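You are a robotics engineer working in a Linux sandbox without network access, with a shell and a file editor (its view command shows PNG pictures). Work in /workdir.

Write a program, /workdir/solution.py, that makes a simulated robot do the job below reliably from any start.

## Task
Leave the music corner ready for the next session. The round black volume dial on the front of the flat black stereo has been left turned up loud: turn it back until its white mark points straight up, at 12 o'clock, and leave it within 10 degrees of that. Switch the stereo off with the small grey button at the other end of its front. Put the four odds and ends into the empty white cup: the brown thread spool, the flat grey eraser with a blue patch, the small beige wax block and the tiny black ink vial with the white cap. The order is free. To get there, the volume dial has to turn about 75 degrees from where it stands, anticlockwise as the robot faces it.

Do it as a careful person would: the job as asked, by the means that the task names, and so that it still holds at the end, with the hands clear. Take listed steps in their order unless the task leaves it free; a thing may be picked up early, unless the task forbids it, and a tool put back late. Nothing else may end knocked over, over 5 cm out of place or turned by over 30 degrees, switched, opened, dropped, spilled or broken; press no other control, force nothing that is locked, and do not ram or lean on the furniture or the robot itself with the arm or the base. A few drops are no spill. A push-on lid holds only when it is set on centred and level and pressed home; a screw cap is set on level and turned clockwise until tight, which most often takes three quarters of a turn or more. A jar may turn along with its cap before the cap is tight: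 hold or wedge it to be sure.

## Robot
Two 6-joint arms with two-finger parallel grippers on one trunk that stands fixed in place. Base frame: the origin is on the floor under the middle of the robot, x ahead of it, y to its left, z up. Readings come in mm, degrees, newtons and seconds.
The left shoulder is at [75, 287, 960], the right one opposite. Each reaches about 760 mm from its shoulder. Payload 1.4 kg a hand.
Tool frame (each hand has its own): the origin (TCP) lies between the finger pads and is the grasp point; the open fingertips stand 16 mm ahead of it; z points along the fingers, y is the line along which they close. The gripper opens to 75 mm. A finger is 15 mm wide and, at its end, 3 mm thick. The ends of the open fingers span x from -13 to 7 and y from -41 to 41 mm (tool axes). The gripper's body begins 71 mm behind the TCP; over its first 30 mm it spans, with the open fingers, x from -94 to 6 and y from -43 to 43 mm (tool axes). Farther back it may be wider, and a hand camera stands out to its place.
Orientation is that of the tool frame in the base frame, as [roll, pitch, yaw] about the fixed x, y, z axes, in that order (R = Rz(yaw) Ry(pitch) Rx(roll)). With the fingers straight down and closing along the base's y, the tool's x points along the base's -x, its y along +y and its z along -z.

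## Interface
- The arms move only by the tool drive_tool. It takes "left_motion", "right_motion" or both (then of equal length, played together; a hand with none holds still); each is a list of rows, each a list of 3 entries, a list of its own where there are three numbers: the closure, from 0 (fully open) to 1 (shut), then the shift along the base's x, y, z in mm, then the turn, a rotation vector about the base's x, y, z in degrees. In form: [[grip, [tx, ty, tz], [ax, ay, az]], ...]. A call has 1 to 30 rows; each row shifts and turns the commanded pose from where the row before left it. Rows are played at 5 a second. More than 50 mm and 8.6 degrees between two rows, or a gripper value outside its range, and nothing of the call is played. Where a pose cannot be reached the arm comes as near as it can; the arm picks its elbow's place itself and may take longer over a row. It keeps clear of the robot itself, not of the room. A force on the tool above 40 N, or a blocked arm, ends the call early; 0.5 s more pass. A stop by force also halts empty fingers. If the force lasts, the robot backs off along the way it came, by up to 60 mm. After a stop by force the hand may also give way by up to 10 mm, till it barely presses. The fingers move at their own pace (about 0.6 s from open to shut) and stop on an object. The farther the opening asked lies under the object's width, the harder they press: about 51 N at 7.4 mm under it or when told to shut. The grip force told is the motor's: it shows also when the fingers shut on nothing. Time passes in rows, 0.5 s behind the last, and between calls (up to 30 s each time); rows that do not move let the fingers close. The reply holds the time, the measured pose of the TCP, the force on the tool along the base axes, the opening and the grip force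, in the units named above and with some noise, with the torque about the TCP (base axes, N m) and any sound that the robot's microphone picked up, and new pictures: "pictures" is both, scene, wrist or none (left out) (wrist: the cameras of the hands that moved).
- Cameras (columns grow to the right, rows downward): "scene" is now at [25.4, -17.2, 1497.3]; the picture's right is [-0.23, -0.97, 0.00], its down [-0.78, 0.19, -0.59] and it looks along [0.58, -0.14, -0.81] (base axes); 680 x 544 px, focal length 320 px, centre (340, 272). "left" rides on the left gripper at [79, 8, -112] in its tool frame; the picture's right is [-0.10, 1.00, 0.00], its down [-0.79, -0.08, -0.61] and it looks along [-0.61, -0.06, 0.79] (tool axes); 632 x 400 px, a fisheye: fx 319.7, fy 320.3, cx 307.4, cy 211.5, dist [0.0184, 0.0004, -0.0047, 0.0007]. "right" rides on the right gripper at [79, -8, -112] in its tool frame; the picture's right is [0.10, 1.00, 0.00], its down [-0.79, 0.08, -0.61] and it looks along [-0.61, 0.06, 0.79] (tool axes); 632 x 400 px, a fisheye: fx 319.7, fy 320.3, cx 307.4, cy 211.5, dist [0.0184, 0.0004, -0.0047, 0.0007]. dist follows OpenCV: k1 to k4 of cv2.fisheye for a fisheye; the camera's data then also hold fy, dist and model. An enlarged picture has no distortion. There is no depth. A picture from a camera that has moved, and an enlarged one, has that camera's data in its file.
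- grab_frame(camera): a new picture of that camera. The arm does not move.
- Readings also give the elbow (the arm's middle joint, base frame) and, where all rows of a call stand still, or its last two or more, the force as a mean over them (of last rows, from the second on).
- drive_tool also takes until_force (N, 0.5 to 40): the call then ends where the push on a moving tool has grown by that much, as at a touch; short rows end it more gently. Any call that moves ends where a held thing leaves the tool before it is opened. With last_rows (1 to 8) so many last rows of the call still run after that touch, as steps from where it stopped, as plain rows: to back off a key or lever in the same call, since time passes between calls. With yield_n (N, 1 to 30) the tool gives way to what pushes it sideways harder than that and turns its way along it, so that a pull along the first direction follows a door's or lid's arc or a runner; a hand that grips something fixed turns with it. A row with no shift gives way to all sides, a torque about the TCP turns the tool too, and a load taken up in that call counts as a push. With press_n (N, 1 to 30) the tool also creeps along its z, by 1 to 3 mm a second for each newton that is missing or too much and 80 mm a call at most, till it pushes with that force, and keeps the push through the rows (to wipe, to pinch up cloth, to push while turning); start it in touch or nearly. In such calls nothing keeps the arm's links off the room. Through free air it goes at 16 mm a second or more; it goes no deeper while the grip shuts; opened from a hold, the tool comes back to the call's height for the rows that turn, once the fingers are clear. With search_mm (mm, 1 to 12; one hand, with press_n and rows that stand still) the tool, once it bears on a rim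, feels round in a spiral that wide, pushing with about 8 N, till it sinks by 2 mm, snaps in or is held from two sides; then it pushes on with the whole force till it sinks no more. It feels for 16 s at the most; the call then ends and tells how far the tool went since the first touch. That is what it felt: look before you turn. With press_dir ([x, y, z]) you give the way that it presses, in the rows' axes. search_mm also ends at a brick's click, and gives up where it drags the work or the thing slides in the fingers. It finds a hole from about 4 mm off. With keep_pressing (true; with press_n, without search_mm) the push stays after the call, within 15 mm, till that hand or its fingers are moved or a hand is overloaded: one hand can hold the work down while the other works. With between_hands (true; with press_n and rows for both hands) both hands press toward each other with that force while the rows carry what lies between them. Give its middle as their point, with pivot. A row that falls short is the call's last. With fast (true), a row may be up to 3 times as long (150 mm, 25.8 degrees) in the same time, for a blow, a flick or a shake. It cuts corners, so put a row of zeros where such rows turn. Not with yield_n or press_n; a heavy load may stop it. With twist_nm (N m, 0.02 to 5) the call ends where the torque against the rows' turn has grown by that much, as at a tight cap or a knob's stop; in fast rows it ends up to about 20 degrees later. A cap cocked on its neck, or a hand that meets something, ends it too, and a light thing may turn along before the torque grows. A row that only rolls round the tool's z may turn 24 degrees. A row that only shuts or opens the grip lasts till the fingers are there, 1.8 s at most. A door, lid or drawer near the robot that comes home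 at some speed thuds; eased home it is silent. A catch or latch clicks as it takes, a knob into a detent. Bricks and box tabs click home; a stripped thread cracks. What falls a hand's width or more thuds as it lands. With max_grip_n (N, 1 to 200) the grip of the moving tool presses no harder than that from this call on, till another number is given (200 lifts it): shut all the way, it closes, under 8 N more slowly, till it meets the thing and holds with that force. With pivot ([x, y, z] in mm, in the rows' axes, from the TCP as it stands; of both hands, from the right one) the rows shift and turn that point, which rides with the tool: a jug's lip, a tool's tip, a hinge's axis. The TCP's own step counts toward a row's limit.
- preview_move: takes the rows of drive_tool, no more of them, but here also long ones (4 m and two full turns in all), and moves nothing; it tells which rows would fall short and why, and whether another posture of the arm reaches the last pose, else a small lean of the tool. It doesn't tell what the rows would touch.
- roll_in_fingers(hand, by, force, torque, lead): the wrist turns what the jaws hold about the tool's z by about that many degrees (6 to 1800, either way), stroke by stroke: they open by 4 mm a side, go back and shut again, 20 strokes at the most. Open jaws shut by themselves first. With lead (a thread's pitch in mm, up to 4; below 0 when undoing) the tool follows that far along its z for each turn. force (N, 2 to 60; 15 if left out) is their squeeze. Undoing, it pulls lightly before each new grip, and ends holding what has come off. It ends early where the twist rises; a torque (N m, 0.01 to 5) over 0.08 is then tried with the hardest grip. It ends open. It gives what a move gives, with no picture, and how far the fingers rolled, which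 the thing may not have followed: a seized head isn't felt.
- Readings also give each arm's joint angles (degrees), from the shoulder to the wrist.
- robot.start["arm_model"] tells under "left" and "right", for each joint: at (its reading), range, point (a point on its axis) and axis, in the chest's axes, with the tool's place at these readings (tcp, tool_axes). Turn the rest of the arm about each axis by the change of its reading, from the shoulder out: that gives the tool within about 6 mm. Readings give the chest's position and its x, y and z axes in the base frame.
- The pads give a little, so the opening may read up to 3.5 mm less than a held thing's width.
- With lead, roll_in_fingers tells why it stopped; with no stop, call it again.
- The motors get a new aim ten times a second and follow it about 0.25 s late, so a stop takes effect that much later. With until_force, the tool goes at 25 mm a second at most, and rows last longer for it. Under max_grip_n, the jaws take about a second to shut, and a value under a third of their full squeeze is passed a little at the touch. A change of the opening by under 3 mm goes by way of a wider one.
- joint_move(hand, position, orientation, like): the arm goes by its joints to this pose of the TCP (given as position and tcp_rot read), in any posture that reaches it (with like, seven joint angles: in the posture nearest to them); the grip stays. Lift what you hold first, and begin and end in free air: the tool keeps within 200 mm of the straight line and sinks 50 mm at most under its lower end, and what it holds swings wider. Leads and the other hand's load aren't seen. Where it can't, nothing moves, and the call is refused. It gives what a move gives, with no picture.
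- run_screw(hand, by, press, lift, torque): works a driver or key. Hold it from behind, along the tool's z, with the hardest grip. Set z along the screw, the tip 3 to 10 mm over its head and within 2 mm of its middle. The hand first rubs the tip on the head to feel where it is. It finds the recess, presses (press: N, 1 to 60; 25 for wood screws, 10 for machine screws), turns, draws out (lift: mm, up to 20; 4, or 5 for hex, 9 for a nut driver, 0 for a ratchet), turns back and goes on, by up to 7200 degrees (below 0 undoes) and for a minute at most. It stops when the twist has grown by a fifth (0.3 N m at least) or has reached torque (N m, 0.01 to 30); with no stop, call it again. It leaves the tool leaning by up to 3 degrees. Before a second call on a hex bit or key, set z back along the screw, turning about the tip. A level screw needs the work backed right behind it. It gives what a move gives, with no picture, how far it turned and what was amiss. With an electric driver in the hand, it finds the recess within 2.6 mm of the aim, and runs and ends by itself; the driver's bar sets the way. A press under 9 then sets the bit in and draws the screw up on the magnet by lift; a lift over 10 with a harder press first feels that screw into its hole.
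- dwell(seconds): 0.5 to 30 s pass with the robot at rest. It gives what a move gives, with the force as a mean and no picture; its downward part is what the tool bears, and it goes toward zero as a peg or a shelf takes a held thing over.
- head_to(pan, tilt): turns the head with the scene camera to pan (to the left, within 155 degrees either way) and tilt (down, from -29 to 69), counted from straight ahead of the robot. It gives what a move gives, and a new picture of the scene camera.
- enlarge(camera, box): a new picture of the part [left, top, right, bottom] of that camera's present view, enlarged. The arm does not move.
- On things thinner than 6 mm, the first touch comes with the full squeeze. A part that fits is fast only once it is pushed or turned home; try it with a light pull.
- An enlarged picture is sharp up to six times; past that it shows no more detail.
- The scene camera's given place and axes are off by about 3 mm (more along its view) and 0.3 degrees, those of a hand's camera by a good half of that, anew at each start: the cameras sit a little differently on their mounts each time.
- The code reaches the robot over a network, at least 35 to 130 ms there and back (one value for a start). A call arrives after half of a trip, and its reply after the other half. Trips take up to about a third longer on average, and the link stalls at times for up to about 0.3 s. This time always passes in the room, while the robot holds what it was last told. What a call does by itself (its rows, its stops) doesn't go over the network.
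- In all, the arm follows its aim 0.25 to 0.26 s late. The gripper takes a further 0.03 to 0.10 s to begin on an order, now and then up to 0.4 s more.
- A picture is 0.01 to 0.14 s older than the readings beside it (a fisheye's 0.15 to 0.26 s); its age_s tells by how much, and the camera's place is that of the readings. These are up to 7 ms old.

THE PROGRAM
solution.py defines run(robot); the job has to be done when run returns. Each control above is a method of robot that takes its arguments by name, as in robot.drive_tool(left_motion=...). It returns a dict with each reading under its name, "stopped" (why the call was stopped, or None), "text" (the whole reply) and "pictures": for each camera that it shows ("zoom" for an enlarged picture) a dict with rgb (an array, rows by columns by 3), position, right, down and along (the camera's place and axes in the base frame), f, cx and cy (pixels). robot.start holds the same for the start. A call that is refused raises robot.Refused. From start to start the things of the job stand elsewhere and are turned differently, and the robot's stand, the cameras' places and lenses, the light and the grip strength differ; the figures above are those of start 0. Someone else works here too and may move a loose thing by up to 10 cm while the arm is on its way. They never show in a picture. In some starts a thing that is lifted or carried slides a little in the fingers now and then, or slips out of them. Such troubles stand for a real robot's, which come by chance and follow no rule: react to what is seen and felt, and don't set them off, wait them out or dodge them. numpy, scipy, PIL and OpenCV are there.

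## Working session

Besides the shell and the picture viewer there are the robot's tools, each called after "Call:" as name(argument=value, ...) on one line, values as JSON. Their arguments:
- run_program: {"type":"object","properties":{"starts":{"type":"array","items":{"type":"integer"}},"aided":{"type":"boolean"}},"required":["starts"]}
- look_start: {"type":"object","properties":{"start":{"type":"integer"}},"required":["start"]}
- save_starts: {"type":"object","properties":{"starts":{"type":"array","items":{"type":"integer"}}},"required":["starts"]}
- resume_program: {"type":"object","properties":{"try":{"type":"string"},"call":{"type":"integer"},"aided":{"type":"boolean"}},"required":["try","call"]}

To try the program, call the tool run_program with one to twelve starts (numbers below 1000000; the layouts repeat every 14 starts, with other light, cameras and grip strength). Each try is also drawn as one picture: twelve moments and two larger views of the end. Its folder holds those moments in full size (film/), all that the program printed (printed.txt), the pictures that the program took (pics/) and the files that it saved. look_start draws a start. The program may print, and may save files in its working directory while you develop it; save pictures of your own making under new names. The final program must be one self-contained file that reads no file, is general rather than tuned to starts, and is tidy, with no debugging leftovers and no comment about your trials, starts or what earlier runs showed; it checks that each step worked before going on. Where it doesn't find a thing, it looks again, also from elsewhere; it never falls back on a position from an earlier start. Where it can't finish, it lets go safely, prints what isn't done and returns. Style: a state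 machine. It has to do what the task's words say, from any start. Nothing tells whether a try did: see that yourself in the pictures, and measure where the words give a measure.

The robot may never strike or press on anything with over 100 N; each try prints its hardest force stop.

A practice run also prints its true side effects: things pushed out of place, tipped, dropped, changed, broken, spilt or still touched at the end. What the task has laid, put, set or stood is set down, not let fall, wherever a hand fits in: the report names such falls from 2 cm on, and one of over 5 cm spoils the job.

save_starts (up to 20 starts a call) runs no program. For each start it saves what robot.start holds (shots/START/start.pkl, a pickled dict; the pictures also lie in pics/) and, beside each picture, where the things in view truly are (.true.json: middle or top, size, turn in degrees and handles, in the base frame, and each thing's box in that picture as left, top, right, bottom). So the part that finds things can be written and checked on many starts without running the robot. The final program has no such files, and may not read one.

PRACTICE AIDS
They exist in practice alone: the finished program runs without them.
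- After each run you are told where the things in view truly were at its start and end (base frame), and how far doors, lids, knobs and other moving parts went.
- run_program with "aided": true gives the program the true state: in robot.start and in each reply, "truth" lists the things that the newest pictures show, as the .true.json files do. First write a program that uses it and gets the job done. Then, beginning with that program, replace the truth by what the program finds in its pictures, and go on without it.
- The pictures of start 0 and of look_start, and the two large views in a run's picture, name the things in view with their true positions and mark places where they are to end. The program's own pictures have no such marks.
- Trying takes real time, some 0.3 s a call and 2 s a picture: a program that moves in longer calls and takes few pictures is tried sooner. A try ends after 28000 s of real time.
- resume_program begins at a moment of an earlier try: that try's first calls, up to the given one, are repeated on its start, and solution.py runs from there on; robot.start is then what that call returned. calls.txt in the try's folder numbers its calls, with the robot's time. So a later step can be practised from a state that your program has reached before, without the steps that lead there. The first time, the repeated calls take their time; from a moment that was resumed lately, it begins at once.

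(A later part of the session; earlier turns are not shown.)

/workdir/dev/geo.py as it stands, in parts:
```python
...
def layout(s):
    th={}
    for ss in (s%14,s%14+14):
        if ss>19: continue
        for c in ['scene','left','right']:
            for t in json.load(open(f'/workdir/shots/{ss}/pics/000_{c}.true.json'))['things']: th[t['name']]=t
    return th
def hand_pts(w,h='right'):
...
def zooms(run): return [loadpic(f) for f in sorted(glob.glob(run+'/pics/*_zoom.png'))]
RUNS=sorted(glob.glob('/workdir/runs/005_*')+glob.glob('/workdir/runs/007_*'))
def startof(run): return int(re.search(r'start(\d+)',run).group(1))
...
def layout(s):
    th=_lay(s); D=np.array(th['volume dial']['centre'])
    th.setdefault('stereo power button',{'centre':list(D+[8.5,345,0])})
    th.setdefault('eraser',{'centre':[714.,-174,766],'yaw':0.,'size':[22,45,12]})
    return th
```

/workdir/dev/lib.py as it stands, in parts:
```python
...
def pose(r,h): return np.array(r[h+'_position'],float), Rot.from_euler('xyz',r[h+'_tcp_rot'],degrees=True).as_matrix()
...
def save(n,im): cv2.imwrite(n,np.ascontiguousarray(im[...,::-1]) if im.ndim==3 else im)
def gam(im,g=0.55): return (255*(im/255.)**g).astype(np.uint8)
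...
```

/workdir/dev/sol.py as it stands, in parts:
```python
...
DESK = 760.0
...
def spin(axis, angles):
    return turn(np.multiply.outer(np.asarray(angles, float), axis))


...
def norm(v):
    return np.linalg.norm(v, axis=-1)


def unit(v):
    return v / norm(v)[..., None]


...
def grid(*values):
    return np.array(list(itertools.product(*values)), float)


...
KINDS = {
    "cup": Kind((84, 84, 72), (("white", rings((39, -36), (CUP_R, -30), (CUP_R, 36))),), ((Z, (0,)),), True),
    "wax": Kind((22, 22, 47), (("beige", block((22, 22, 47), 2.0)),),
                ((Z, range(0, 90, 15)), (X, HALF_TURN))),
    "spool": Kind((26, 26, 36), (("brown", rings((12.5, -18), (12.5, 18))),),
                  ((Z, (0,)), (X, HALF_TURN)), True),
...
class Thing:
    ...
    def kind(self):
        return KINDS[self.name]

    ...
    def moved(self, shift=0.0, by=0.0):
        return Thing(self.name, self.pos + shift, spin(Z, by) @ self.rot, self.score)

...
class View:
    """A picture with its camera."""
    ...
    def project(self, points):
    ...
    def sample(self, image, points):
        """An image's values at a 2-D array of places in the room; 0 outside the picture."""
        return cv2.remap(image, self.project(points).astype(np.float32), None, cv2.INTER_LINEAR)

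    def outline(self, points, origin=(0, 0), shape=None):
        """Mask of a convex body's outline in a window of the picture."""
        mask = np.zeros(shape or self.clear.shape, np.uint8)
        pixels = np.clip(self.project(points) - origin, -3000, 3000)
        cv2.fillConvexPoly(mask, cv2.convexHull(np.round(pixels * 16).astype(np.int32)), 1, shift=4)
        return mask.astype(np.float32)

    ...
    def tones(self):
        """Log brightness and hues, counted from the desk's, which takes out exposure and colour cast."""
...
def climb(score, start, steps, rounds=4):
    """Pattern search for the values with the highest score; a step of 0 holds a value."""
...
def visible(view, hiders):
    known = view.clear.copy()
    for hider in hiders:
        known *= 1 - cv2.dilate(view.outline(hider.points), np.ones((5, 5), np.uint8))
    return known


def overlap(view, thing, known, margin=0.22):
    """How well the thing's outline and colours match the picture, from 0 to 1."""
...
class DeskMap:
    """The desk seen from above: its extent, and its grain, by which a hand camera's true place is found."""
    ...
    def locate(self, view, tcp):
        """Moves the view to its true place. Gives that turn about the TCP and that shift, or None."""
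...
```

View /workdir/start0/pics/000_scene.png

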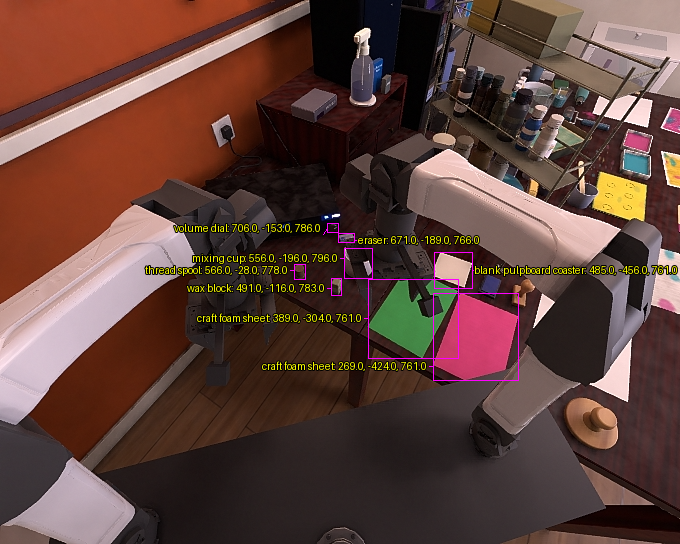

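```bash
cd /workdir/dev; python -c "
from geo import *
np.set_printoptions(precision=0,suppress=True)
for s in range(14):
    th=layout(s)
    print(s,' '.join(f\"{k[:3] if k!='stereo power button' else 'btn'}:{np.array(t['centre'])[:2]}{'%.0f'%t.get('yaw',0) if k in('eraser','wax block') else ''}\" for k,t in sorted(th.items()) if k in ('volume dial','mixing cup','wax block','thread spool','ink vial','eraser')))
import pickle
o=pickle.load(open('../runs/007_start30/out.pkl','rb'))
for k,t in o['truth'].items(): print(t)
"; ls ../runs/007_start30 ../runs/007_start30/pics
```

```text
0 era:[ 671. -189.]1 ink:[ 509. -268.] mix:[ 556. -196.] thr:[566. -28.] vol:[ 706. -153.] wax:[ 491. -116.]-34
1 era:[ 640. -203.]166 ink:[ 474. -233.] mix:[419. -93.] thr:[530.   7.] vol:[ 670. -118.] wax:[445.   4.]-66
2 era:[ 614. -235.]127 ink:[ 474. -233.] mix:[501. -82.] thr:[530.   7.] vol:[ 670. -118.] wax:[397. -95.]15
3 era:[ 667. -166.]-54 ink:[ 545. -233.] mix:[535. -34.] thr:[601.   7.] vol:[ 741. -118.] wax:[ 521. -129.]-41
4 era:[ 605. -192.]-127 ink:[ 474. -233.] mix:[ 532. -134.] thr:[530.   7.] vol:[ 670. -118.] wax:[424. -76.]-87
5 era:[ 603. -232.]12 ink:[ 509. -268.] mix:[511. -85.] thr:[566. -28.] vol:[ 706. -153.] wax:[ 450. -148.]-35
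6 era:[ 587. -280.]162 ink:[ 545. -233.] mix:[557. -63.] thr:[601.   7.] vol:[ 741. -118.] wax:[ 508. -168.]86
7 era:[ 712. -250.]20 ink:[ 509. -269.] mix:[ 549. -139.] thr:[566. -28.] vol:[ 705. -153.] wax:[ 488. -214.]76
8 era:[ 714. -174.]0 ink:[ 509. -198.] mix:[580. -72.] thr:[566.  42.] vol:[705. -83.] wax:[ 461. -157.]-49
9 era:[ 634. -306.]-160 ink:[ 474. -233.] mix:[ 525. -148.] thr:[530.   7.] vol:[ 670. -118.] wax:[441. -61.]14
10 era:[ 709. -331.]155 ink:[ 545. -233.] mix:[ 593. -102.] thr:[601.   7.] vol:[ 741. -118.] wax:[ 489. -159.]-102
11 era:[ 634. -202.]113 ink:[ 509. -269.] mix:[495. -95.] thr:[566. -28.] vol:[ 705. -153.] wax:[ 445. -182.]84
12 era:[ 611. -343.]38 ink:[ 509. -268.] mix:[ 555. -172.] thr:[566. -28.] vol:[ 706. -153.] wax:[467. -78.]69
13 era:[ 555. -248.]102 ink:[ 474. -233.] mix:[ 513. -145.] thr:[530.   7.] vol:[ 670. -118.] wax:[ 408. -109.]165
{'name': 'thread spool', 'centre': [530.0, 7.0, 778.0], 'size': [26.0, 26.0, 36.0], 'yaw': -45.0, 'tilt': 0, 'foot_top_z': [760.0, 796.0]}
{'name': 'mixing cup', 'centre': [501.0, -82.0, 796.0], 'size': [84.0, 83.0, 72.0], 'yaw': 143.0, 'tilt': 0, 'foot_top_z': [760.0, 832.0]}
{'name': 'eraser', 'centre': [614.0, -235.0, 766.0], 'size': [22.0, 45.0, 12.0], 'yaw': 127.0, 'tilt': 0, 'foot_top_z': [760.0, 772.0]}
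{'name': 'wax block', 'centre': [397.0, -95.0, 783.0], 'size': [22.0, 22.0, 47.0], 'yaw': 15.0, 'tilt': 0, 'foot_top_z': [760.0, 807.0]}
{'name': 'ink vial', 'centre': [474.0, -233.0, 777.0], 'size': [22.0, 22.0, 34.0], 'yaw': -45.0, 'tilt': 0, 'foot_top_z': [760.0, 794.0]}
{'name': 'volume dial', 'centre': [670.0, -118.0, 786.0], 'handles': [[667.0, -118.0, 786.0]], 'moves': 'turns', 'axis': [1.0, 0.0, 0.0], 'pivot': [678.0, -118.0, 786.0], 'now': 75.0, 'shut_open': [-120.0, 120.0]}
{'name': 'stereo power button', 'centre': [679.0, 227.0, 786.0], 'moves': 'slides', 'axis': [1.0, 0.0, 0.0], 'now': -0.0, 'shut_open': [0.0, 4.0]}
{'name': 'craft foam sheet', 'centre': [354.0, -269.0, 761.0], 'corners': [[331.0, -133.0, 761.0], [220.0, -237.0, 761.0], [376.0, -404.0, 761.0], [487.0, -300.0, 761.0]], 'top_z': 762.0}
{'name': 'ink pad', 'centre': [368.0, -495.0, 767.0], 'size': [70.0, 45.0, 14.0], 'yaw': -45.0, 'tilt': 0, 'foot_top_z': [760.0, 774.0]}
{'name': 'rubber stamp', 'centre': [318.0, -551.0, 799.0], 'size': [62.0, 32.0, 78.0], 'yaw': -35.0, 'tilt': 0, 'foot_top_z': [760.0, 838.0], 'handles': [[318.0, -551.0, 821.0]]}
{'name': 'blank pulpboard coaster', 'centre': [449.0, -421.0, 761.0], 'size': [95.0, 95.0, 3.0], 'yaw': -40.0, 'tilt': 0, 'foot_top_z': [760.0, 763.0]}
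{'name': 'vial cap', 'centre': [474.0, -233.0, 793.0], 'size': [17.0, 17.0, 8.0], 'yaw': -45.0, 'tilt': 0, 'foot_top_z': [789.0, 797.0]}
{'name': 'baren', 'centre': [4.0, -527.0, 790.0], 'size': [100.0, 100.0, 60.0], 'yaw': -45.0, 'tilt': 0, 'foot_top_z': [760.0, 820.0]}
{'name': 'paper sheet', 'centre': [196.0, -660.0, 760.0], 'corners': [[371.0, -679.0, 760.0], [171.0, -485.0, 760.0], [21.0, -641.0, 760.0], [222.0, -834.0, 760.0]], 'top_z': 761.0}
{'name': 'paint bottle', 'centre': [535.0, -592.0, 1091.0], 'size': [33.0, 33.0, 96.0], 'yaw': -26.0, 'tilt': 0, 'foot_top_z': [1043.0, 1139.0]}
../runs/007_start30:
calls.txt
film
film.png
log.txt
out.pkl
pics
printed.txt
solution.py

../runs/007_start30/pics:
000_left.json
000_left.png
000_right.json
000_right.png
000_scene.json
000_scene.png
003_scene.json
003_scene.png
004_zoom.json
004_zoom.png
005_zoom.json
005_zoom.png
006_zoom.json
006_zoom.png
007_zoom.json
007_zoom.png
008_zoom.json
008_zoom.png
010_right.json
010_right.png
013_right.json
013_right.png
015_right.json
015_right.png
```

```bash
cd /workdir/dev; cat > t11.py <<'E'
import geo, numpy as np, cv2
from sol import *
NM={'cup':'mixing cup','wax':'wax block','spool':'thread spool','vial':'ink vial','eraser':'eraser'}
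rows=[]
for run in geo.RUNS:
    th=geo.layout(geo.startof(run)); v=View(geo.zooms(run)[1]); col=[]
    for n in NM:
        u=v.project(np.array(th[NM[n]]['centre'],float)); s=140 if n=='cup' else 90
        im=cv2.getRectSubPix(v.rgb,(s,s),tuple(u.astype(float))); col.append(cv2.resize(geo.gam(im,0.7),(100,100)))
    z=geo.zooms(run)[2]; w=View(z); u=w.project(np.array(th['volume dial']['centre'],float))
    col.append(cv2.resize(geo.gam(cv2.getRectSubPix(w.rgb,(140,140),tuple(u.astype(float))),0.5),(100,100)))
    if len(geo.zooms(run))>3:
        w=View(geo.zooms(run)[3]); u=w.project(np.array(th['stereo power button']['centre'],float))
        col.append(cv2.resize(geo.gam(cv2.getRectSubPix(w.rgb,(140,140),tuple(u.astype(float))),0.5),(100,100)))
    else: col.append(np.zeros((100,100,3),np.uint8))
    rows.append(np.vstack(col))
geo.save('o.png',np.hstack(rows))
E
python t11.py
```

```text
(no output)
```

View /workdir/dev/o.png

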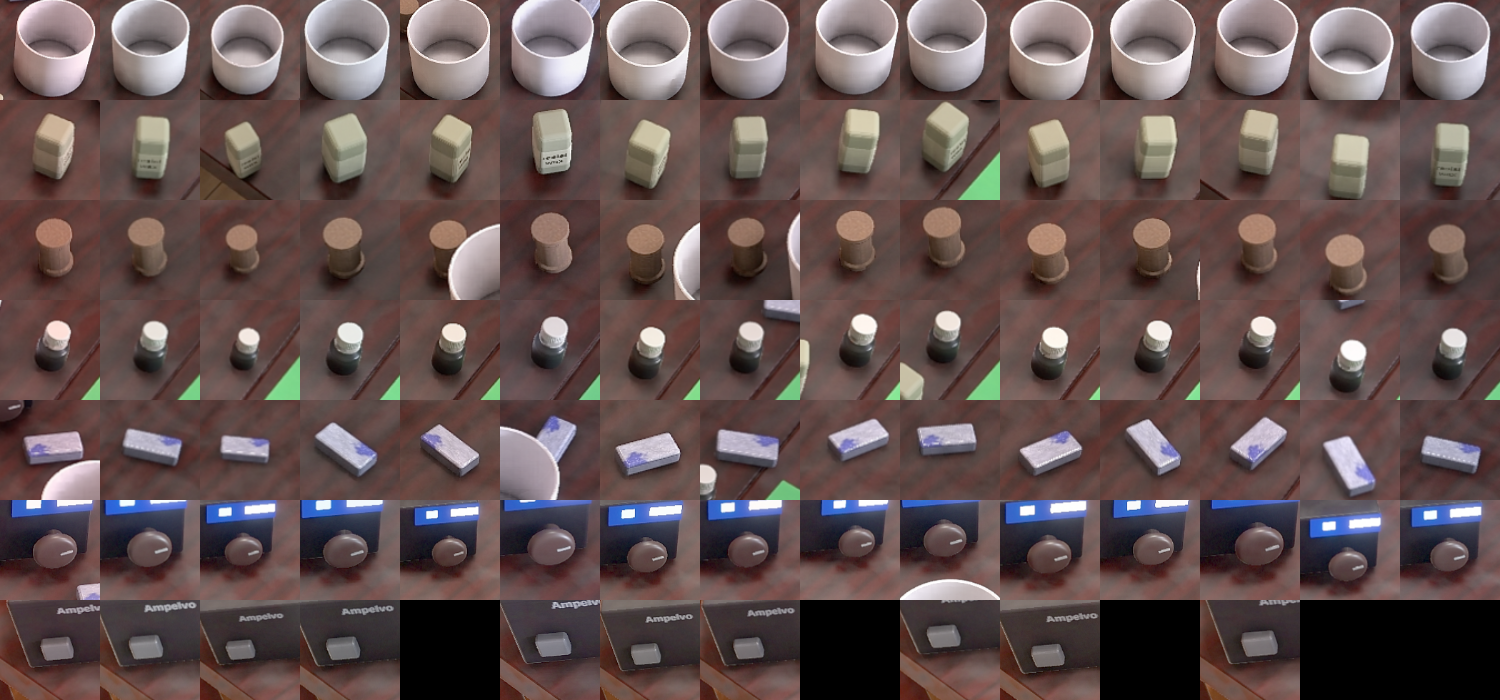

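```bash
cd /workdir/dev; cat > t12.py <<'E'
import geo, numpy as np, cv2
from sol import *
out=[]
for run in geo.RUNS[3:5]+geo.RUNS[8:9]:
    th=geo.layout(geo.startof(run)); D=np.array(th['volume dial']['centre'],float)
    Z_=geo.zooms(run)
    v=View(Z_[0])
    ys,zs=np.meshgrid(np.arange(400,-60,-0.5),np.arange(60,-45,-0.5))
    P=D+np.stack([8+0*ys,ys,zs],-1)
    a=geo.gam(v.sample(v.rgb,P),0.5)
    w=View(Z_[2]); ys,zs=np.meshgrid(np.arange(60,-45,-0.25),np.arange(26,-26.5,-0.25))
    b=geo.gam(w.sample(w.rgb,D+np.stack([-5+0*ys,ys,zs],-1)),0.5)
    out.append(np.hstack([a,b]))
geo.save('o.png',np.vstack(out))
E
python t12.py
```

```text
(no output)
```

View /workdir/dev/o.png

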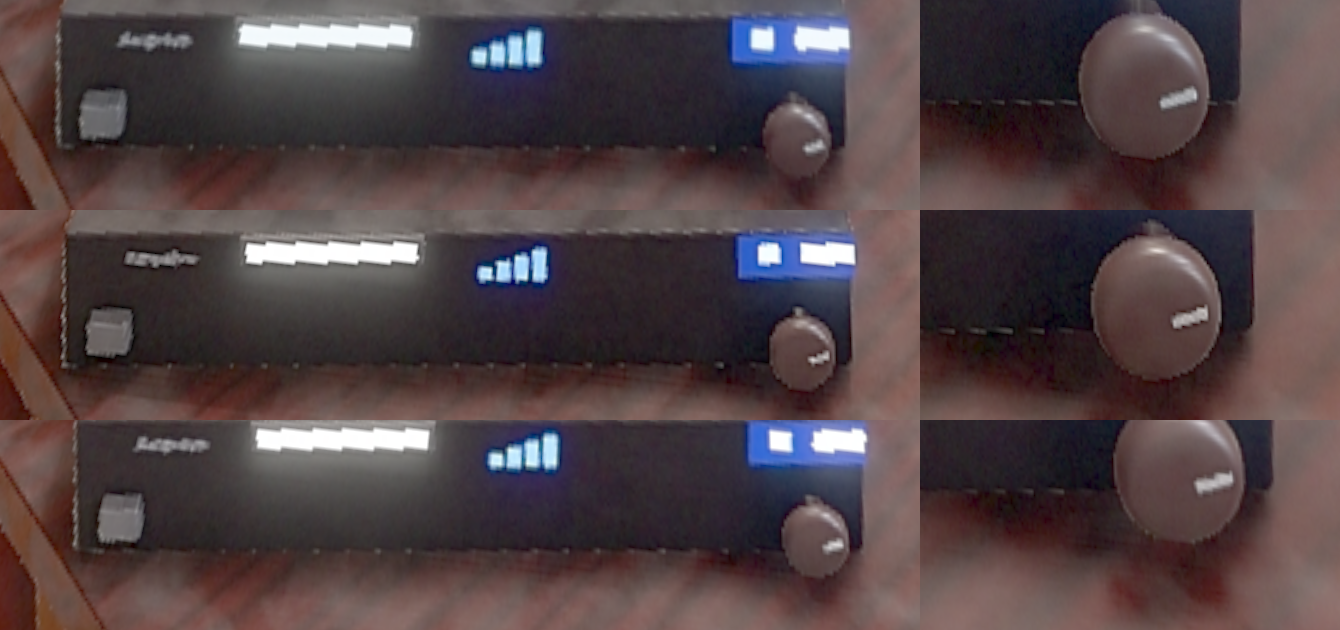

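```bash
cd /workdir; cat runs/006_start1/solution.py; cat dev/t7.py; cat dev/t4.py; python -c "
import pickle
o=pickle.load(open('runs/007_start30/out.pkl','rb'))
r=o['views'][0][2]; print(r['text']); print(r.keys()); print({k:v for k,v in r['pictures']['right'].items() if k!='rgb'})"
```

```text
import sys; sys.path.insert(0,'/workdir/dev')
from geo import *
np.set_printoptions(precision=1,suppress=True)
def run(robot):
    so=sys.stdout; sys.stdout=open('log.txt','w')
    log=[robot.start]; out=[]
    A=Arm(robot,'right',log)
    rng=np.random.default_rng(1)
    for P,R in (([560,-150,900],grip_R(15,0,30)),([690,-200,900],grip_R(40,0,55))):
        A.go(P,R); q0=ik('right',A.p,A.R); q=q0.copy()
        for i in range(40):
            q=q+rng.normal(size=6)*(0.5 if i%8<5 else 2.0)*[1,.6,1,1,1,1]-0.2*(q-q0)
            r=A.go(*fk('right',q)); out.append((q.copy(),ik('right',*pose(r,'right')),q6(r,'right'),r['right_ft_force'],r['right_moment'],r['clock']))
            if i%10==9:
                r=robot.dwell(seconds=2); out.append((q.copy(),ik('right',*pose(r,'right')),q6(r,'right'),r['right_ft_force'],r['right_moment'],r['clock']))
    pickle.dump(out,open('out.pkl','wb'))
    r=robot.preview_move(right_motion=[[0,[10,0,0],[0,0,0]],[0,[100,0,0],[0,0,0]]]); print(r)
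    r=robot.joint_move(hand='right',position=[560,-150,930],orientation=list(Rot.from_matrix(grip_R(15,0,30)).as_euler('xyz',degrees=True))); print(r['text'])
    sys.stdout.close(); sys.stdout=so
from geo import *
np.set_printoptions(precision=2,suppress=True,linewidth=200)
o=pickle.load(open('../runs/006_start1/out.pkl','rb'))
C=np.array([x[0] for x in o]);M=np.array([x[1] for x in o]);Q=np.array([x[2] for x in o])
print('noise',(M-Q).std(0),(M-Q).mean(0))
im=np.full((600,1200,3),255,np.uint8)
for j in range(6):
    ox,oy=200+400*(j%3),150+300*(j//3)
    cv2.line(im,(ox-190,oy),(ox+190,oy),(200,200,200));cv2.line(im,(ox,oy-140),(ox,oy+140),(200,200,200))
    for k in (-1,-.5,.5,1): cv2.line(im,(ox-190,int(oy-k*100)),(ox+190,int(oy-k*100)),(235,235,235))
    for i in range(1,len(C)):
        if i==44: continue
        cv2.circle(im,(int(ox+np.clip(M[i,j]-M[i-1,j],-3,3)*60),int(oy-(C[i,j]-M[i,j])*100)),3,(255,0,0) if i<44 else (0,0,255),-1)
save('o.png',im)
for i in (9,20,31,53,64): print(C[i]-M[i],C[i+1]-M[i+1])
from geo import *
np.set_printoptions(precision=1,suppress=True,linewidth=200)
H,nf=hand_pts(40)
for s in range(14):
    th=layout(s); D=np.array(th['volume dial']['centre']); C=th['mixing cup']['centre']
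    out=[]
    for rho0 in (0,180):
      best=[]
      for al in range(15,91,5):
       for dr in (-20,-10,0,10,20):
        phis=np.arange(-90,91,5)
        R0=orient(0,90-al,rho0+dr)
        R=rv(np.outer(phis,[1,0,0]))@R0
        p=D+[3,0,0]-R@np.array([2,0,11.])
        q,slack=ikv('right',p,R); m=np.minimum(q-LO,HI-q).min(-1)
        P=p[:,None]+H@R.transpose(0,2,1)
        cl=np.minimum(np.minimum(P[...,2]-760,scyl(P,C,42,760,832))[:,:].min(1),12+sbox(P,[D[0]+13,D[1]-33,760],[D[0]+273,D[1]+367,832]).min(1))
        ok=(slack>5)&(m>3)&(cl>6)
        run=0
        for i,o in enumerate(ok):
            run=run+1 if o else 0
            if run: best.append(((run-1)*5-abs(dr)*0.6,al,dr,phis[i]-(run-1)*5,phis[i],round(cl[i-run+1:i+1].min())))
      best.sort(key=lambda t:-t[0]); out.append([tuple(int(v) for v in b[1:]) for b in best[:1]]+[tuple(int(v) for v in b[1:]) for b in best if b[2]==0][:1])
    print(s,D[:2],C[:2]-D[:2],out)
clock: 8.7
left_position: [242.5, 338.9, 971.2]
left_tcp_rot: [179.6, 4.9, -164.9]
left_ft_force: [2.4, 0.4, 0.3]
left_mean force: [1.88, -0.22, 1.2]
left_moment: [0.02, 0.04, 0.03]
left_opening: 74.9
left_grasp_force: 0.1
left_joint angles: [-12.1, -13.7, 0.0, 118.0, 70.8, 90.7, 3.0]
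left_elbow: [20.7, 291.9, 1219.6]
right_position: [510.6, -8.5, 884.6]
right_tcp_rot: [179.9, 36.0, -147.3]
right_ft_force: [-4.7, -3.9, -0.5]
right_mean force: [-4.47, -3.1, 0.34]
right_moment: [-0.02, 0.06, -0.03]
right_opening: 53.0
right_grasp_force: 0.0
right_joint angles: [32.9, 39.0, 0.0, 78.5, 26.4, 90.0, 0.2]
right_elbow: [214.1, -199.4, 1166.7]
right joints allow a turn about the tool's z of: [120.0, -120.0]
chest position: [-0.0, 0.0, 960.1]
chest axes: [[1.0, 0.0, 0.0], [0.0, 1.0, 0.0], [0.0, 0.0, 1.0]]
head pan, tilt: [-7.0, 52.0]
dict_keys(['stopped', 'text', 'clock', 'left_position', 'left_tcp_rot', 'left_ft_force', 'left_mean force', 'left_moment', 'left_opening', 'left_grasp_force', 'left_joint angles', 'left_elbow', 'right_position', 'right_tcp_rot', 'right_ft_force', 'right_mean force', 'right_moment', 'right_opening', 'right_grasp_force', 'right_joint angles', 'right_elbow', "right joints allow a turn about the tool's z of", 'chest position', 'chest axes', 'head pan, tilt', 'truth', 'pictures'])
{'position': array([405. , -86.2, 929.6]), 'right': array([-0.6045,  0.7948, -0.0544]), 'down': array([0.1929, 0.2124, 0.9579]), 'along': array([ 0.7729,  0.5685, -0.2817]), 'f': 319.7, 'cx': 307.4, 'cy': 211.5, 'fy': 320.3, 'dist': array([ 0.0184,  0.0004, -0.0047,  0.0007]), 'model': 'fisheye', 'age_s': 0.188}
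```

```bash
cd /workdir/dev; python t7.py
```

```text
noise [0.03 0.05 0.1  0.09 0.05 0.04] [-0.01  0.   -0.01 -0.   -0.01 -0.  ]
[ 0.02  0.22 -0.16 -0.03 -0.32 -0.19] [ 0.01  0.24 -0.24  0.03 -0.32 -0.19]
[-0.36  0.55 -0.01  0.02 -0.28  0.44] [-0.3   0.53 -0.05  0.07 -0.3   0.4 ]
[-0.12  0.88 -0.74 -0.1   0.26  0.14] [-0.09  0.87 -0.77 -0.06  0.23  0.08]
[-0.15  0.71 -0.6   0.41  0.58  0.29] [-0.15  0.58 -0.34  0.15  0.55  0.31]
[ 0.21 -0.45  0.41 -0.17  0.33  0.23] [ 0.22 -0.46  0.36 -0.11  0.34  0.24]
```

View /workdir/dev/o.png

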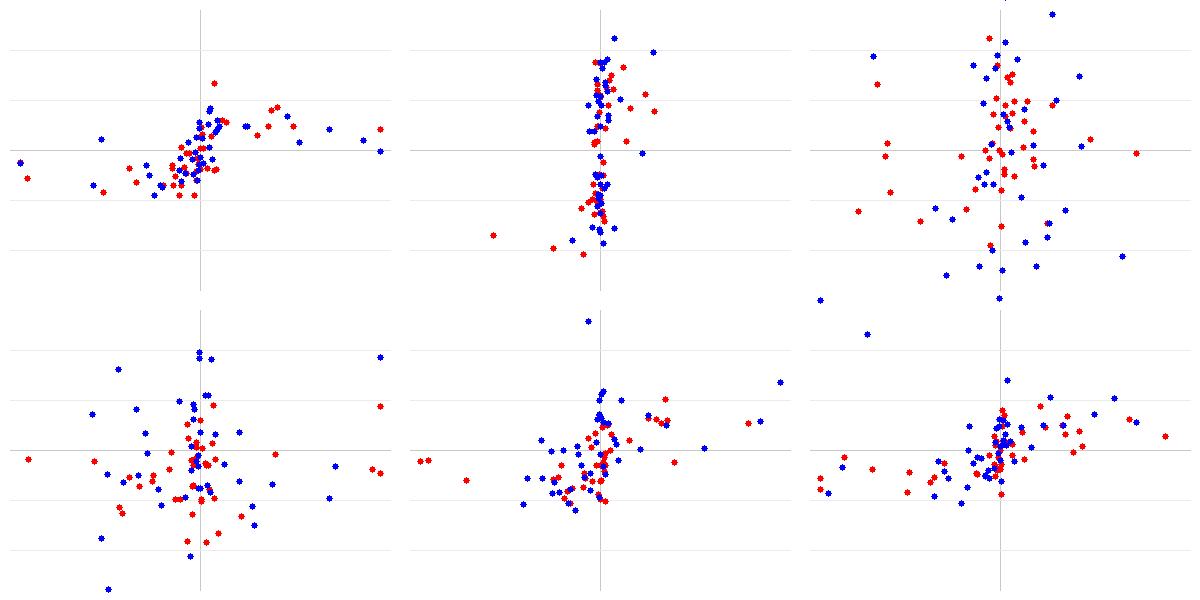

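```bash
cd /workdir/dev; cat > c1.py <<'E'
import geo, numpy as np, time, cv2, pickle, os
from sol import *
NM={'cup':'mixing cup','wax':'wax block','spool':'thread spool','vial':'ink vial','eraser':'eraser'}
data={}; views=[]
def add(k,src,v,m):
    t=v.tones[m>0.5]
    if len(t): data.setdefault(k,[]).append((src,t[np.random.default_rng(0).permutation(len(t))[:400]]))
for run in geo.RUNS:
    th=geo.layout(geo.startof(run)); Zs=geo.zooms(run); v=View(Zs[1])
    T={n:Thing(n,np.array([*th[NM[n]]['centre'][:2],DESK+KINDS[n].size[2]/2]),spin(Z,th[NM[n]]['yaw'] if n in('wax','eraser') else 0)) for n in NM}
    # common offset
    sc=lambda d:sum(overlap(v,t.moved(np.array([*d,0])),visible(v,[T['cup'].moved(np.array([*d,0]))] if n!='cup' else [])) for n,t in T.items() if n in('wax','eraser','spool'))
    d,_=climb(sc,(0,0),(6,6),5); T={n:t.moved(np.array([*d,0])) for n,t in T.items()}
    vs=[('s',v)]
    if os.path.exists(run+'/out.pkl'):
        dm=DeskMap([View(Zs[0]),v]); o=pickle.load(open(run+'/out.pkl','rb'))
        for n,h,r in o['views'][-3:]:
            w=View(r['pictures'][h]); p,R=geo.pose(r,h); x=dm.locate(w,p)
            if x: vs.append(('h',w)); views.append((run,h,r,w.pos,w.rot,T,x))
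    views.append((run,'scene',None,None,None,T,d))
pickle.dump(views,open('views.pkl','wb'))
E
time python c1.py
cat > c2.py <<'E'
import geo, numpy as np, cv2, pickle
from sol import *
V=pickle.load(open('views.pkl','rb')); ims=[]
for run,h,r,pos,rot,T,x in V:
    if h=='scene': continue
    w=View(r['pictures'][h]); im=geo.gam(w.rgb,0.7)
    p,R=geo.pose(r,h); H,nf=geo.hand_pts(r[h+'_opening'],h)
    for u in w.project(p+H[:nf]@R.T): cv2.circle(im,tuple(int(a) for a in u),1,(255,255,0),-1)
    w.pos,w.rot=pos,rot
    for t in T.values():
        c,_=cv2.findContours(w.outline(t.points).astype(np.uint8),cv2.RETR_LIST,cv2.CHAIN_APPROX_NONE); cv2.drawContours(im,c,-1,(0,255,0),1)
    ims.append(im)
geo.save('o.png',np.vstack([np.hstack([ims[i] for i in ii]) for ii in ((9,10),(14,20))]))
E
python c2.py
```

```text
real	0m56.241s
user	0m53.545s
sys	0m3.357s
```

View /workdir/dev/o.png

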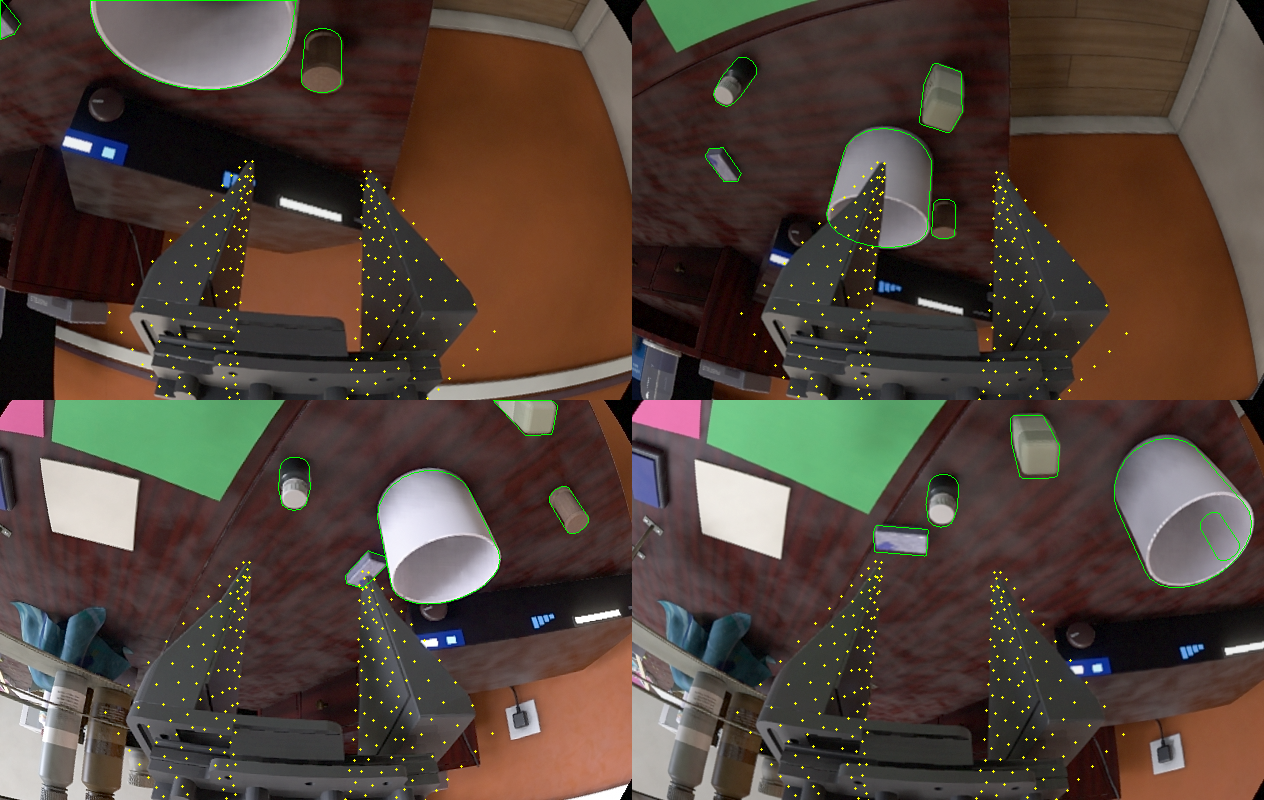

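```bash
cd /workdir/dev; cat > c3.py <<'E'
import geo, numpy as np, cv2, pickle
from sol import *
np.set_printoptions(precision=2,suppress=True,linewidth=200)
V=pickle.load(open('views.pkl','rb')); data={}
er=lambda m,k=3:cv2.erode(m,np.ones((k,k),np.uint8))
def add(k,src,v,m,n=300):
    t=v.tones[m>0.5]
    if len(t)>20: data.setdefault((k,src),[]).append(t[np.random.default_rng(0).integers(len(t),size=n)])
for run,h,r,pos,rot,T,x in V:
    th=geo.layout(geo.startof(run))
    d=T['cup'].pos-th['mixing cup']['centre']; d[2]=0
    if h=='scene': v=View(geo.zooms(run)[1]); src='s'
    else:
        v=View(r['pictures'][h]); src='h'
        p,R=geo.pose(r,h); H,nf=geo.hand_pts(r[h+'_opening'],h)
        F=H[:nf]
        for s in (F[F[:,1]>0],F[F[:,1]<0],H[nf:nf+98]): v.clear*=1-cv2.dilate(v.outline(p+s@R.T),np.ones((7,7),np.uint8))
        v.pos,v.rot=pos,rot
    taken=1-v.clear
    for t in sorted(T.values(),key=lambda t:norm(t.pos-v.pos)):
        for c,pts in t.kind.parts[::-1]:
            m=v.outline(t.pos+pts@t.rot.T); add(c,src,v,er(m,5)*(1-taken)); taken=np.maximum(taken,cv2.dilate(m,np.ones((5,5),np.uint8)))
    D=np.array(th['volume dial']['centre'])+d
    if h=='scene': v=View(geo.zooms(run)[0]); taken=1-visible(v,T.values())
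    add('panel',src,v,v.outline(D+grid([8],[25,325],[-20,15]))*(1-taken))
    add('top',src,v,v.outline(D+grid([20,200],[25,325],[46]))*(1-taken))
    add('desk',src,v,v.outline(np.array([[D[0]-20,D[1]+150,760],[D[0]-20,D[1]-200,760],[D[0]-180,D[1]-100,760],[D[0]-180,D[1]+50,760]]))*(1-taken))
    if h=='scene':
        for k,c,P in (('knob',2,D+grid([-6],[-8,8],[-8,8])),('button',3,D+[5,345,0]+grid([0],[-6,6],[-4,4]))):
            Z_=geo.zooms(run)
            if len(Z_)>3: w=View(Z_[c]); add(k,'z',w,w.outline(P)); add(k,'s',v,v.outline(P))
        w=View(Z_[2]); add('panel','z',w,w.outline(D+grid([8],[25,100],[-20,15])))
pickle.dump(data,open('cols.pkl','wb'))
for (k,src),L in sorted(data.items()):
    A=np.vstack(L); print(k,src,len(L),*[np.percentile(A[:,i],[2,10,50,90,98]) for i in range(3)])
im=np.full((600,1200,3),255,np.uint8)
cols={'white':(150,150,150),'cap':(0,200,200),'beige':(200,200,0),'brown':(255,120,0),'lilac':(150,0,255),'black':(0,0,0),'desk':(255,0,0),'panel':(0,0,255)}
for (k,src),L in data.items():
    if k not in cols: continue
    A=np.vstack(L); A=A[np.random.default_rng(0).permutation(len(A))[:1200]]
    for l,a,b in A:
        cv2.circle(im,(int(380+a*450),int(330-b*600)),1,cols[k],-1); cv2.circle(im,(int(980+a*450),int(330-l*140)),1,cols[k],-1)
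geo.save('o.png',im)
E
python c3.py
```

```text
beige h 15 [-1.41  0.13  1.26  1.48  1.7 ] [-0.5  -0.47 -0.41 -0.32 -0.16] [-0.19 -0.18 -0.13 -0.05  0.05]
beige s 15 [0.25 0.45 1.02 1.44 1.53] [-0.43 -0.4  -0.35 -0.27 -0.22] [-0.25 -0.21 -0.14 -0.1  -0.06]
black h 14 [-1.35 -1.12 -0.32  0.83  1.41] [-0.58 -0.52 -0.4  -0.23 -0.11] [-0.1  -0.05  0.03  0.11  0.15]
black s 15 [-1.54 -1.36 -0.42  0.56  1.1 ] [-0.51 -0.45 -0.3  -0.11 -0.  ] [-0.11 -0.07  0.    0.08  0.13]
brown h 18 [-0.38  0.01  0.83  1.04  1.15] [-0.23 -0.2  -0.14 -0.09 -0.  ] [-0.25 -0.18 -0.14 -0.08 -0.05]
brown s 15 [-0.62 -0.37  0.65  0.93  0.99] [-0.17 -0.14 -0.07  0.    0.06] [-0.33 -0.27 -0.16 -0.1  -0.06]
button s 10 [-0.    0.04  0.13  0.43  0.56] [-0.4  -0.39 -0.35 -0.32 -0.3 ] [0.07 0.08 0.1  0.13 0.15]
button z 10 [0.25 0.28 0.36 0.69 0.83] [-0.43 -0.42 -0.36 -0.22 -0.21] [0.05 0.08 0.11 0.13 0.15]
cap h 15 [0.73 1.11 1.74 1.84 1.86] [-0.48 -0.43 -0.38 -0.34 -0.32] [-0.09 -0.02  0.02  0.03  0.05]
cap s 15 [0.71 1.08 1.66 1.76 1.78] [-0.41 -0.38 -0.36 -0.33 -0.27] [-0.1  -0.03  0.02  0.04  0.04]
desk h 30 [-0.62 -0.29  0.08  0.3   0.39] [-0.19 -0.13 -0.    0.21  0.43] [-0.08 -0.04  0.    0.03  0.07]
desk s 15 [-0.3  -0.12  0.12  0.29  0.36] [-0.16 -0.12 -0.02  0.11  0.21] [-0.04 -0.02  0.    0.02  0.03]
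knob s 10 [-0.9  -0.72 -0.44  0.33  0.8 ] [-0.35 -0.27 -0.02  0.06  0.12] [0.03 0.05 0.09 0.12 0.15]
knob z 10 [-0.87 -0.78 -0.59 -0.01  0.81] [-0.35 -0.09  0.04  0.11  0.14] [-0.01  0.03  0.07  0.1   0.13]
lilac h 19 [-0.27  0.35  1.41  1.6   1.7 ] [-0.48 -0.45 -0.4  -0.34 -0.24] [0.13 0.17 0.21 0.38 0.69]
lilac s 15 [-0.11  0.41  1.34  1.48  1.56] [-0.41 -0.39 -0.36 -0.33 -0.2 ] [0.13 0.16 0.19 0.5  0.69]
panel h 30 [-1.41 -1.31 -1.06 -0.56 -0.16] [-0.48 -0.42 -0.33 -0.24 -0.12] [-0.03  0.01  0.12  0.24  0.34]
panel s 15 [-1.67 -1.54 -1.25 -0.77 -0.46] [-0.38 -0.33 -0.23 -0.07  0.1 ] [-0.03  0.03  0.14  0.36  0.59]
panel z 15 [-1.86 -1.73 -1.52 -1.27 -0.92] [-0.37 -0.3  -0.2  -0.06  0.16] [0.03 0.1  0.22 0.33 0.39]
top h 30 [-0.05  0.12  0.38  0.63  0.92] [-0.5  -0.35 -0.11  0.04  0.14] [-0.26 -0.16 -0.05  0.06  0.09]
top s 15 [-0.65 -0.49 -0.16  0.11  0.2 ] [-0.3  -0.28 -0.24 -0.16 -0.09] [-0.01  0.01  0.03  0.06  0.09]
white h 24 [-1.6   0.88  1.34  1.81  2.03] [-0.51 -0.44 -0.39 -0.31 -0.28] [-0.01  0.07  0.12  0.15  0.17]
white s 15 [0.12 0.45 1.05 1.58 1.8 ] [-0.41 -0.38 -0.3  -0.22 -0.16] [-0.04 -0.01  0.08  0.13  0.15]
```

View /workdir/dev/o.png

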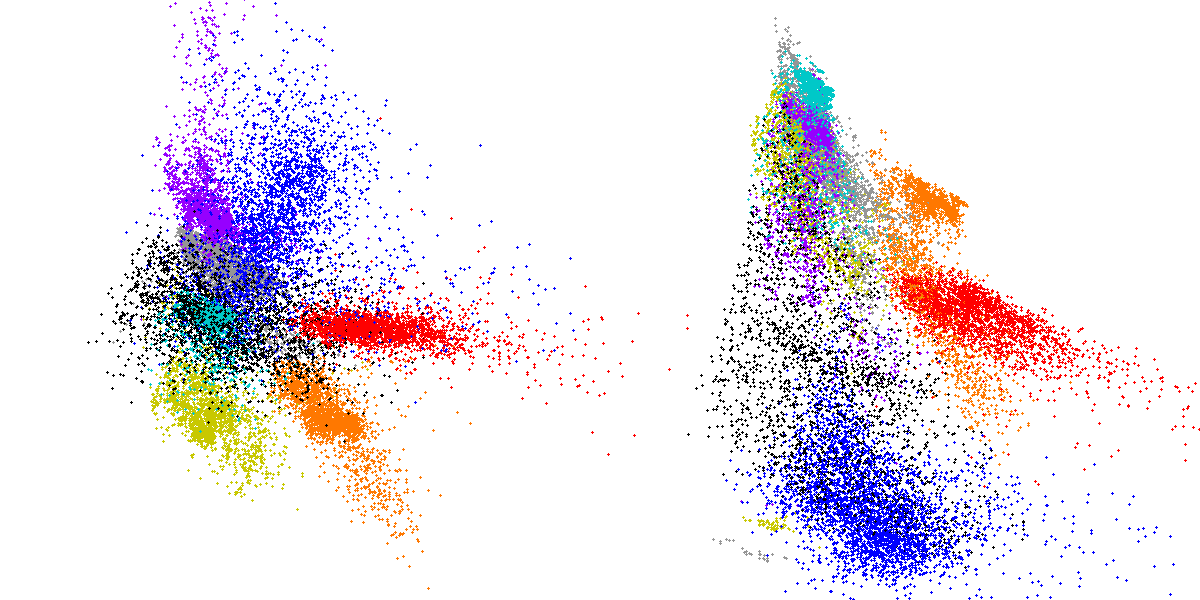

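```bash
cd /workdir/dev; cat > c4.py <<'E'
import geo, numpy as np, cv2, pickle
from sol import *
V=pickle.load(open('views.pkl','rb')); rows=[]
for n in ('vial','spool','wax'):
  c=[]
  for run,h,r,pos,rot,T,x in V:
    if h=='scene': continue
    w=View(r['pictures'][h]); w.pos,w.rot=pos,rot; t=T[n]; u=w.project(t.pos)
    if not(30<u[0]<600 and 35<u[1]<370): continue
    d=t.pos-pos; el=np.degrees(np.arcsin(-unit(d)[2])); e=unit(np.cross(Z,d))
    ys,zs=np.meshgrid(np.arange(25,-25,-0.25),np.arange(60,-15,-0.25))
    P=np.array([*t.pos[:2],760])+ys[...,None]*e+zs[...,None]*Z
    im=geo.gam(w.sample(w.rgb,P),0.6)
    for z in range(0,60,10): cv2.line(im,(0,(60-z)*4),(12,(60-z)*4),(255,255,0))
    cv2.putText(im,'%.0f %.0f'%(el,norm(d)),(20,15),0,0.5,(255,255,0))
    c.append((el+norm(d)*0.15,im))
  c.sort(key=lambda a:a[0]); rows.append(np.hstack([a[1] for a in c[:6]]))
geo.save('o.png',np.vstack(rows))
E
python c4.py
```

```text
(no output)
```

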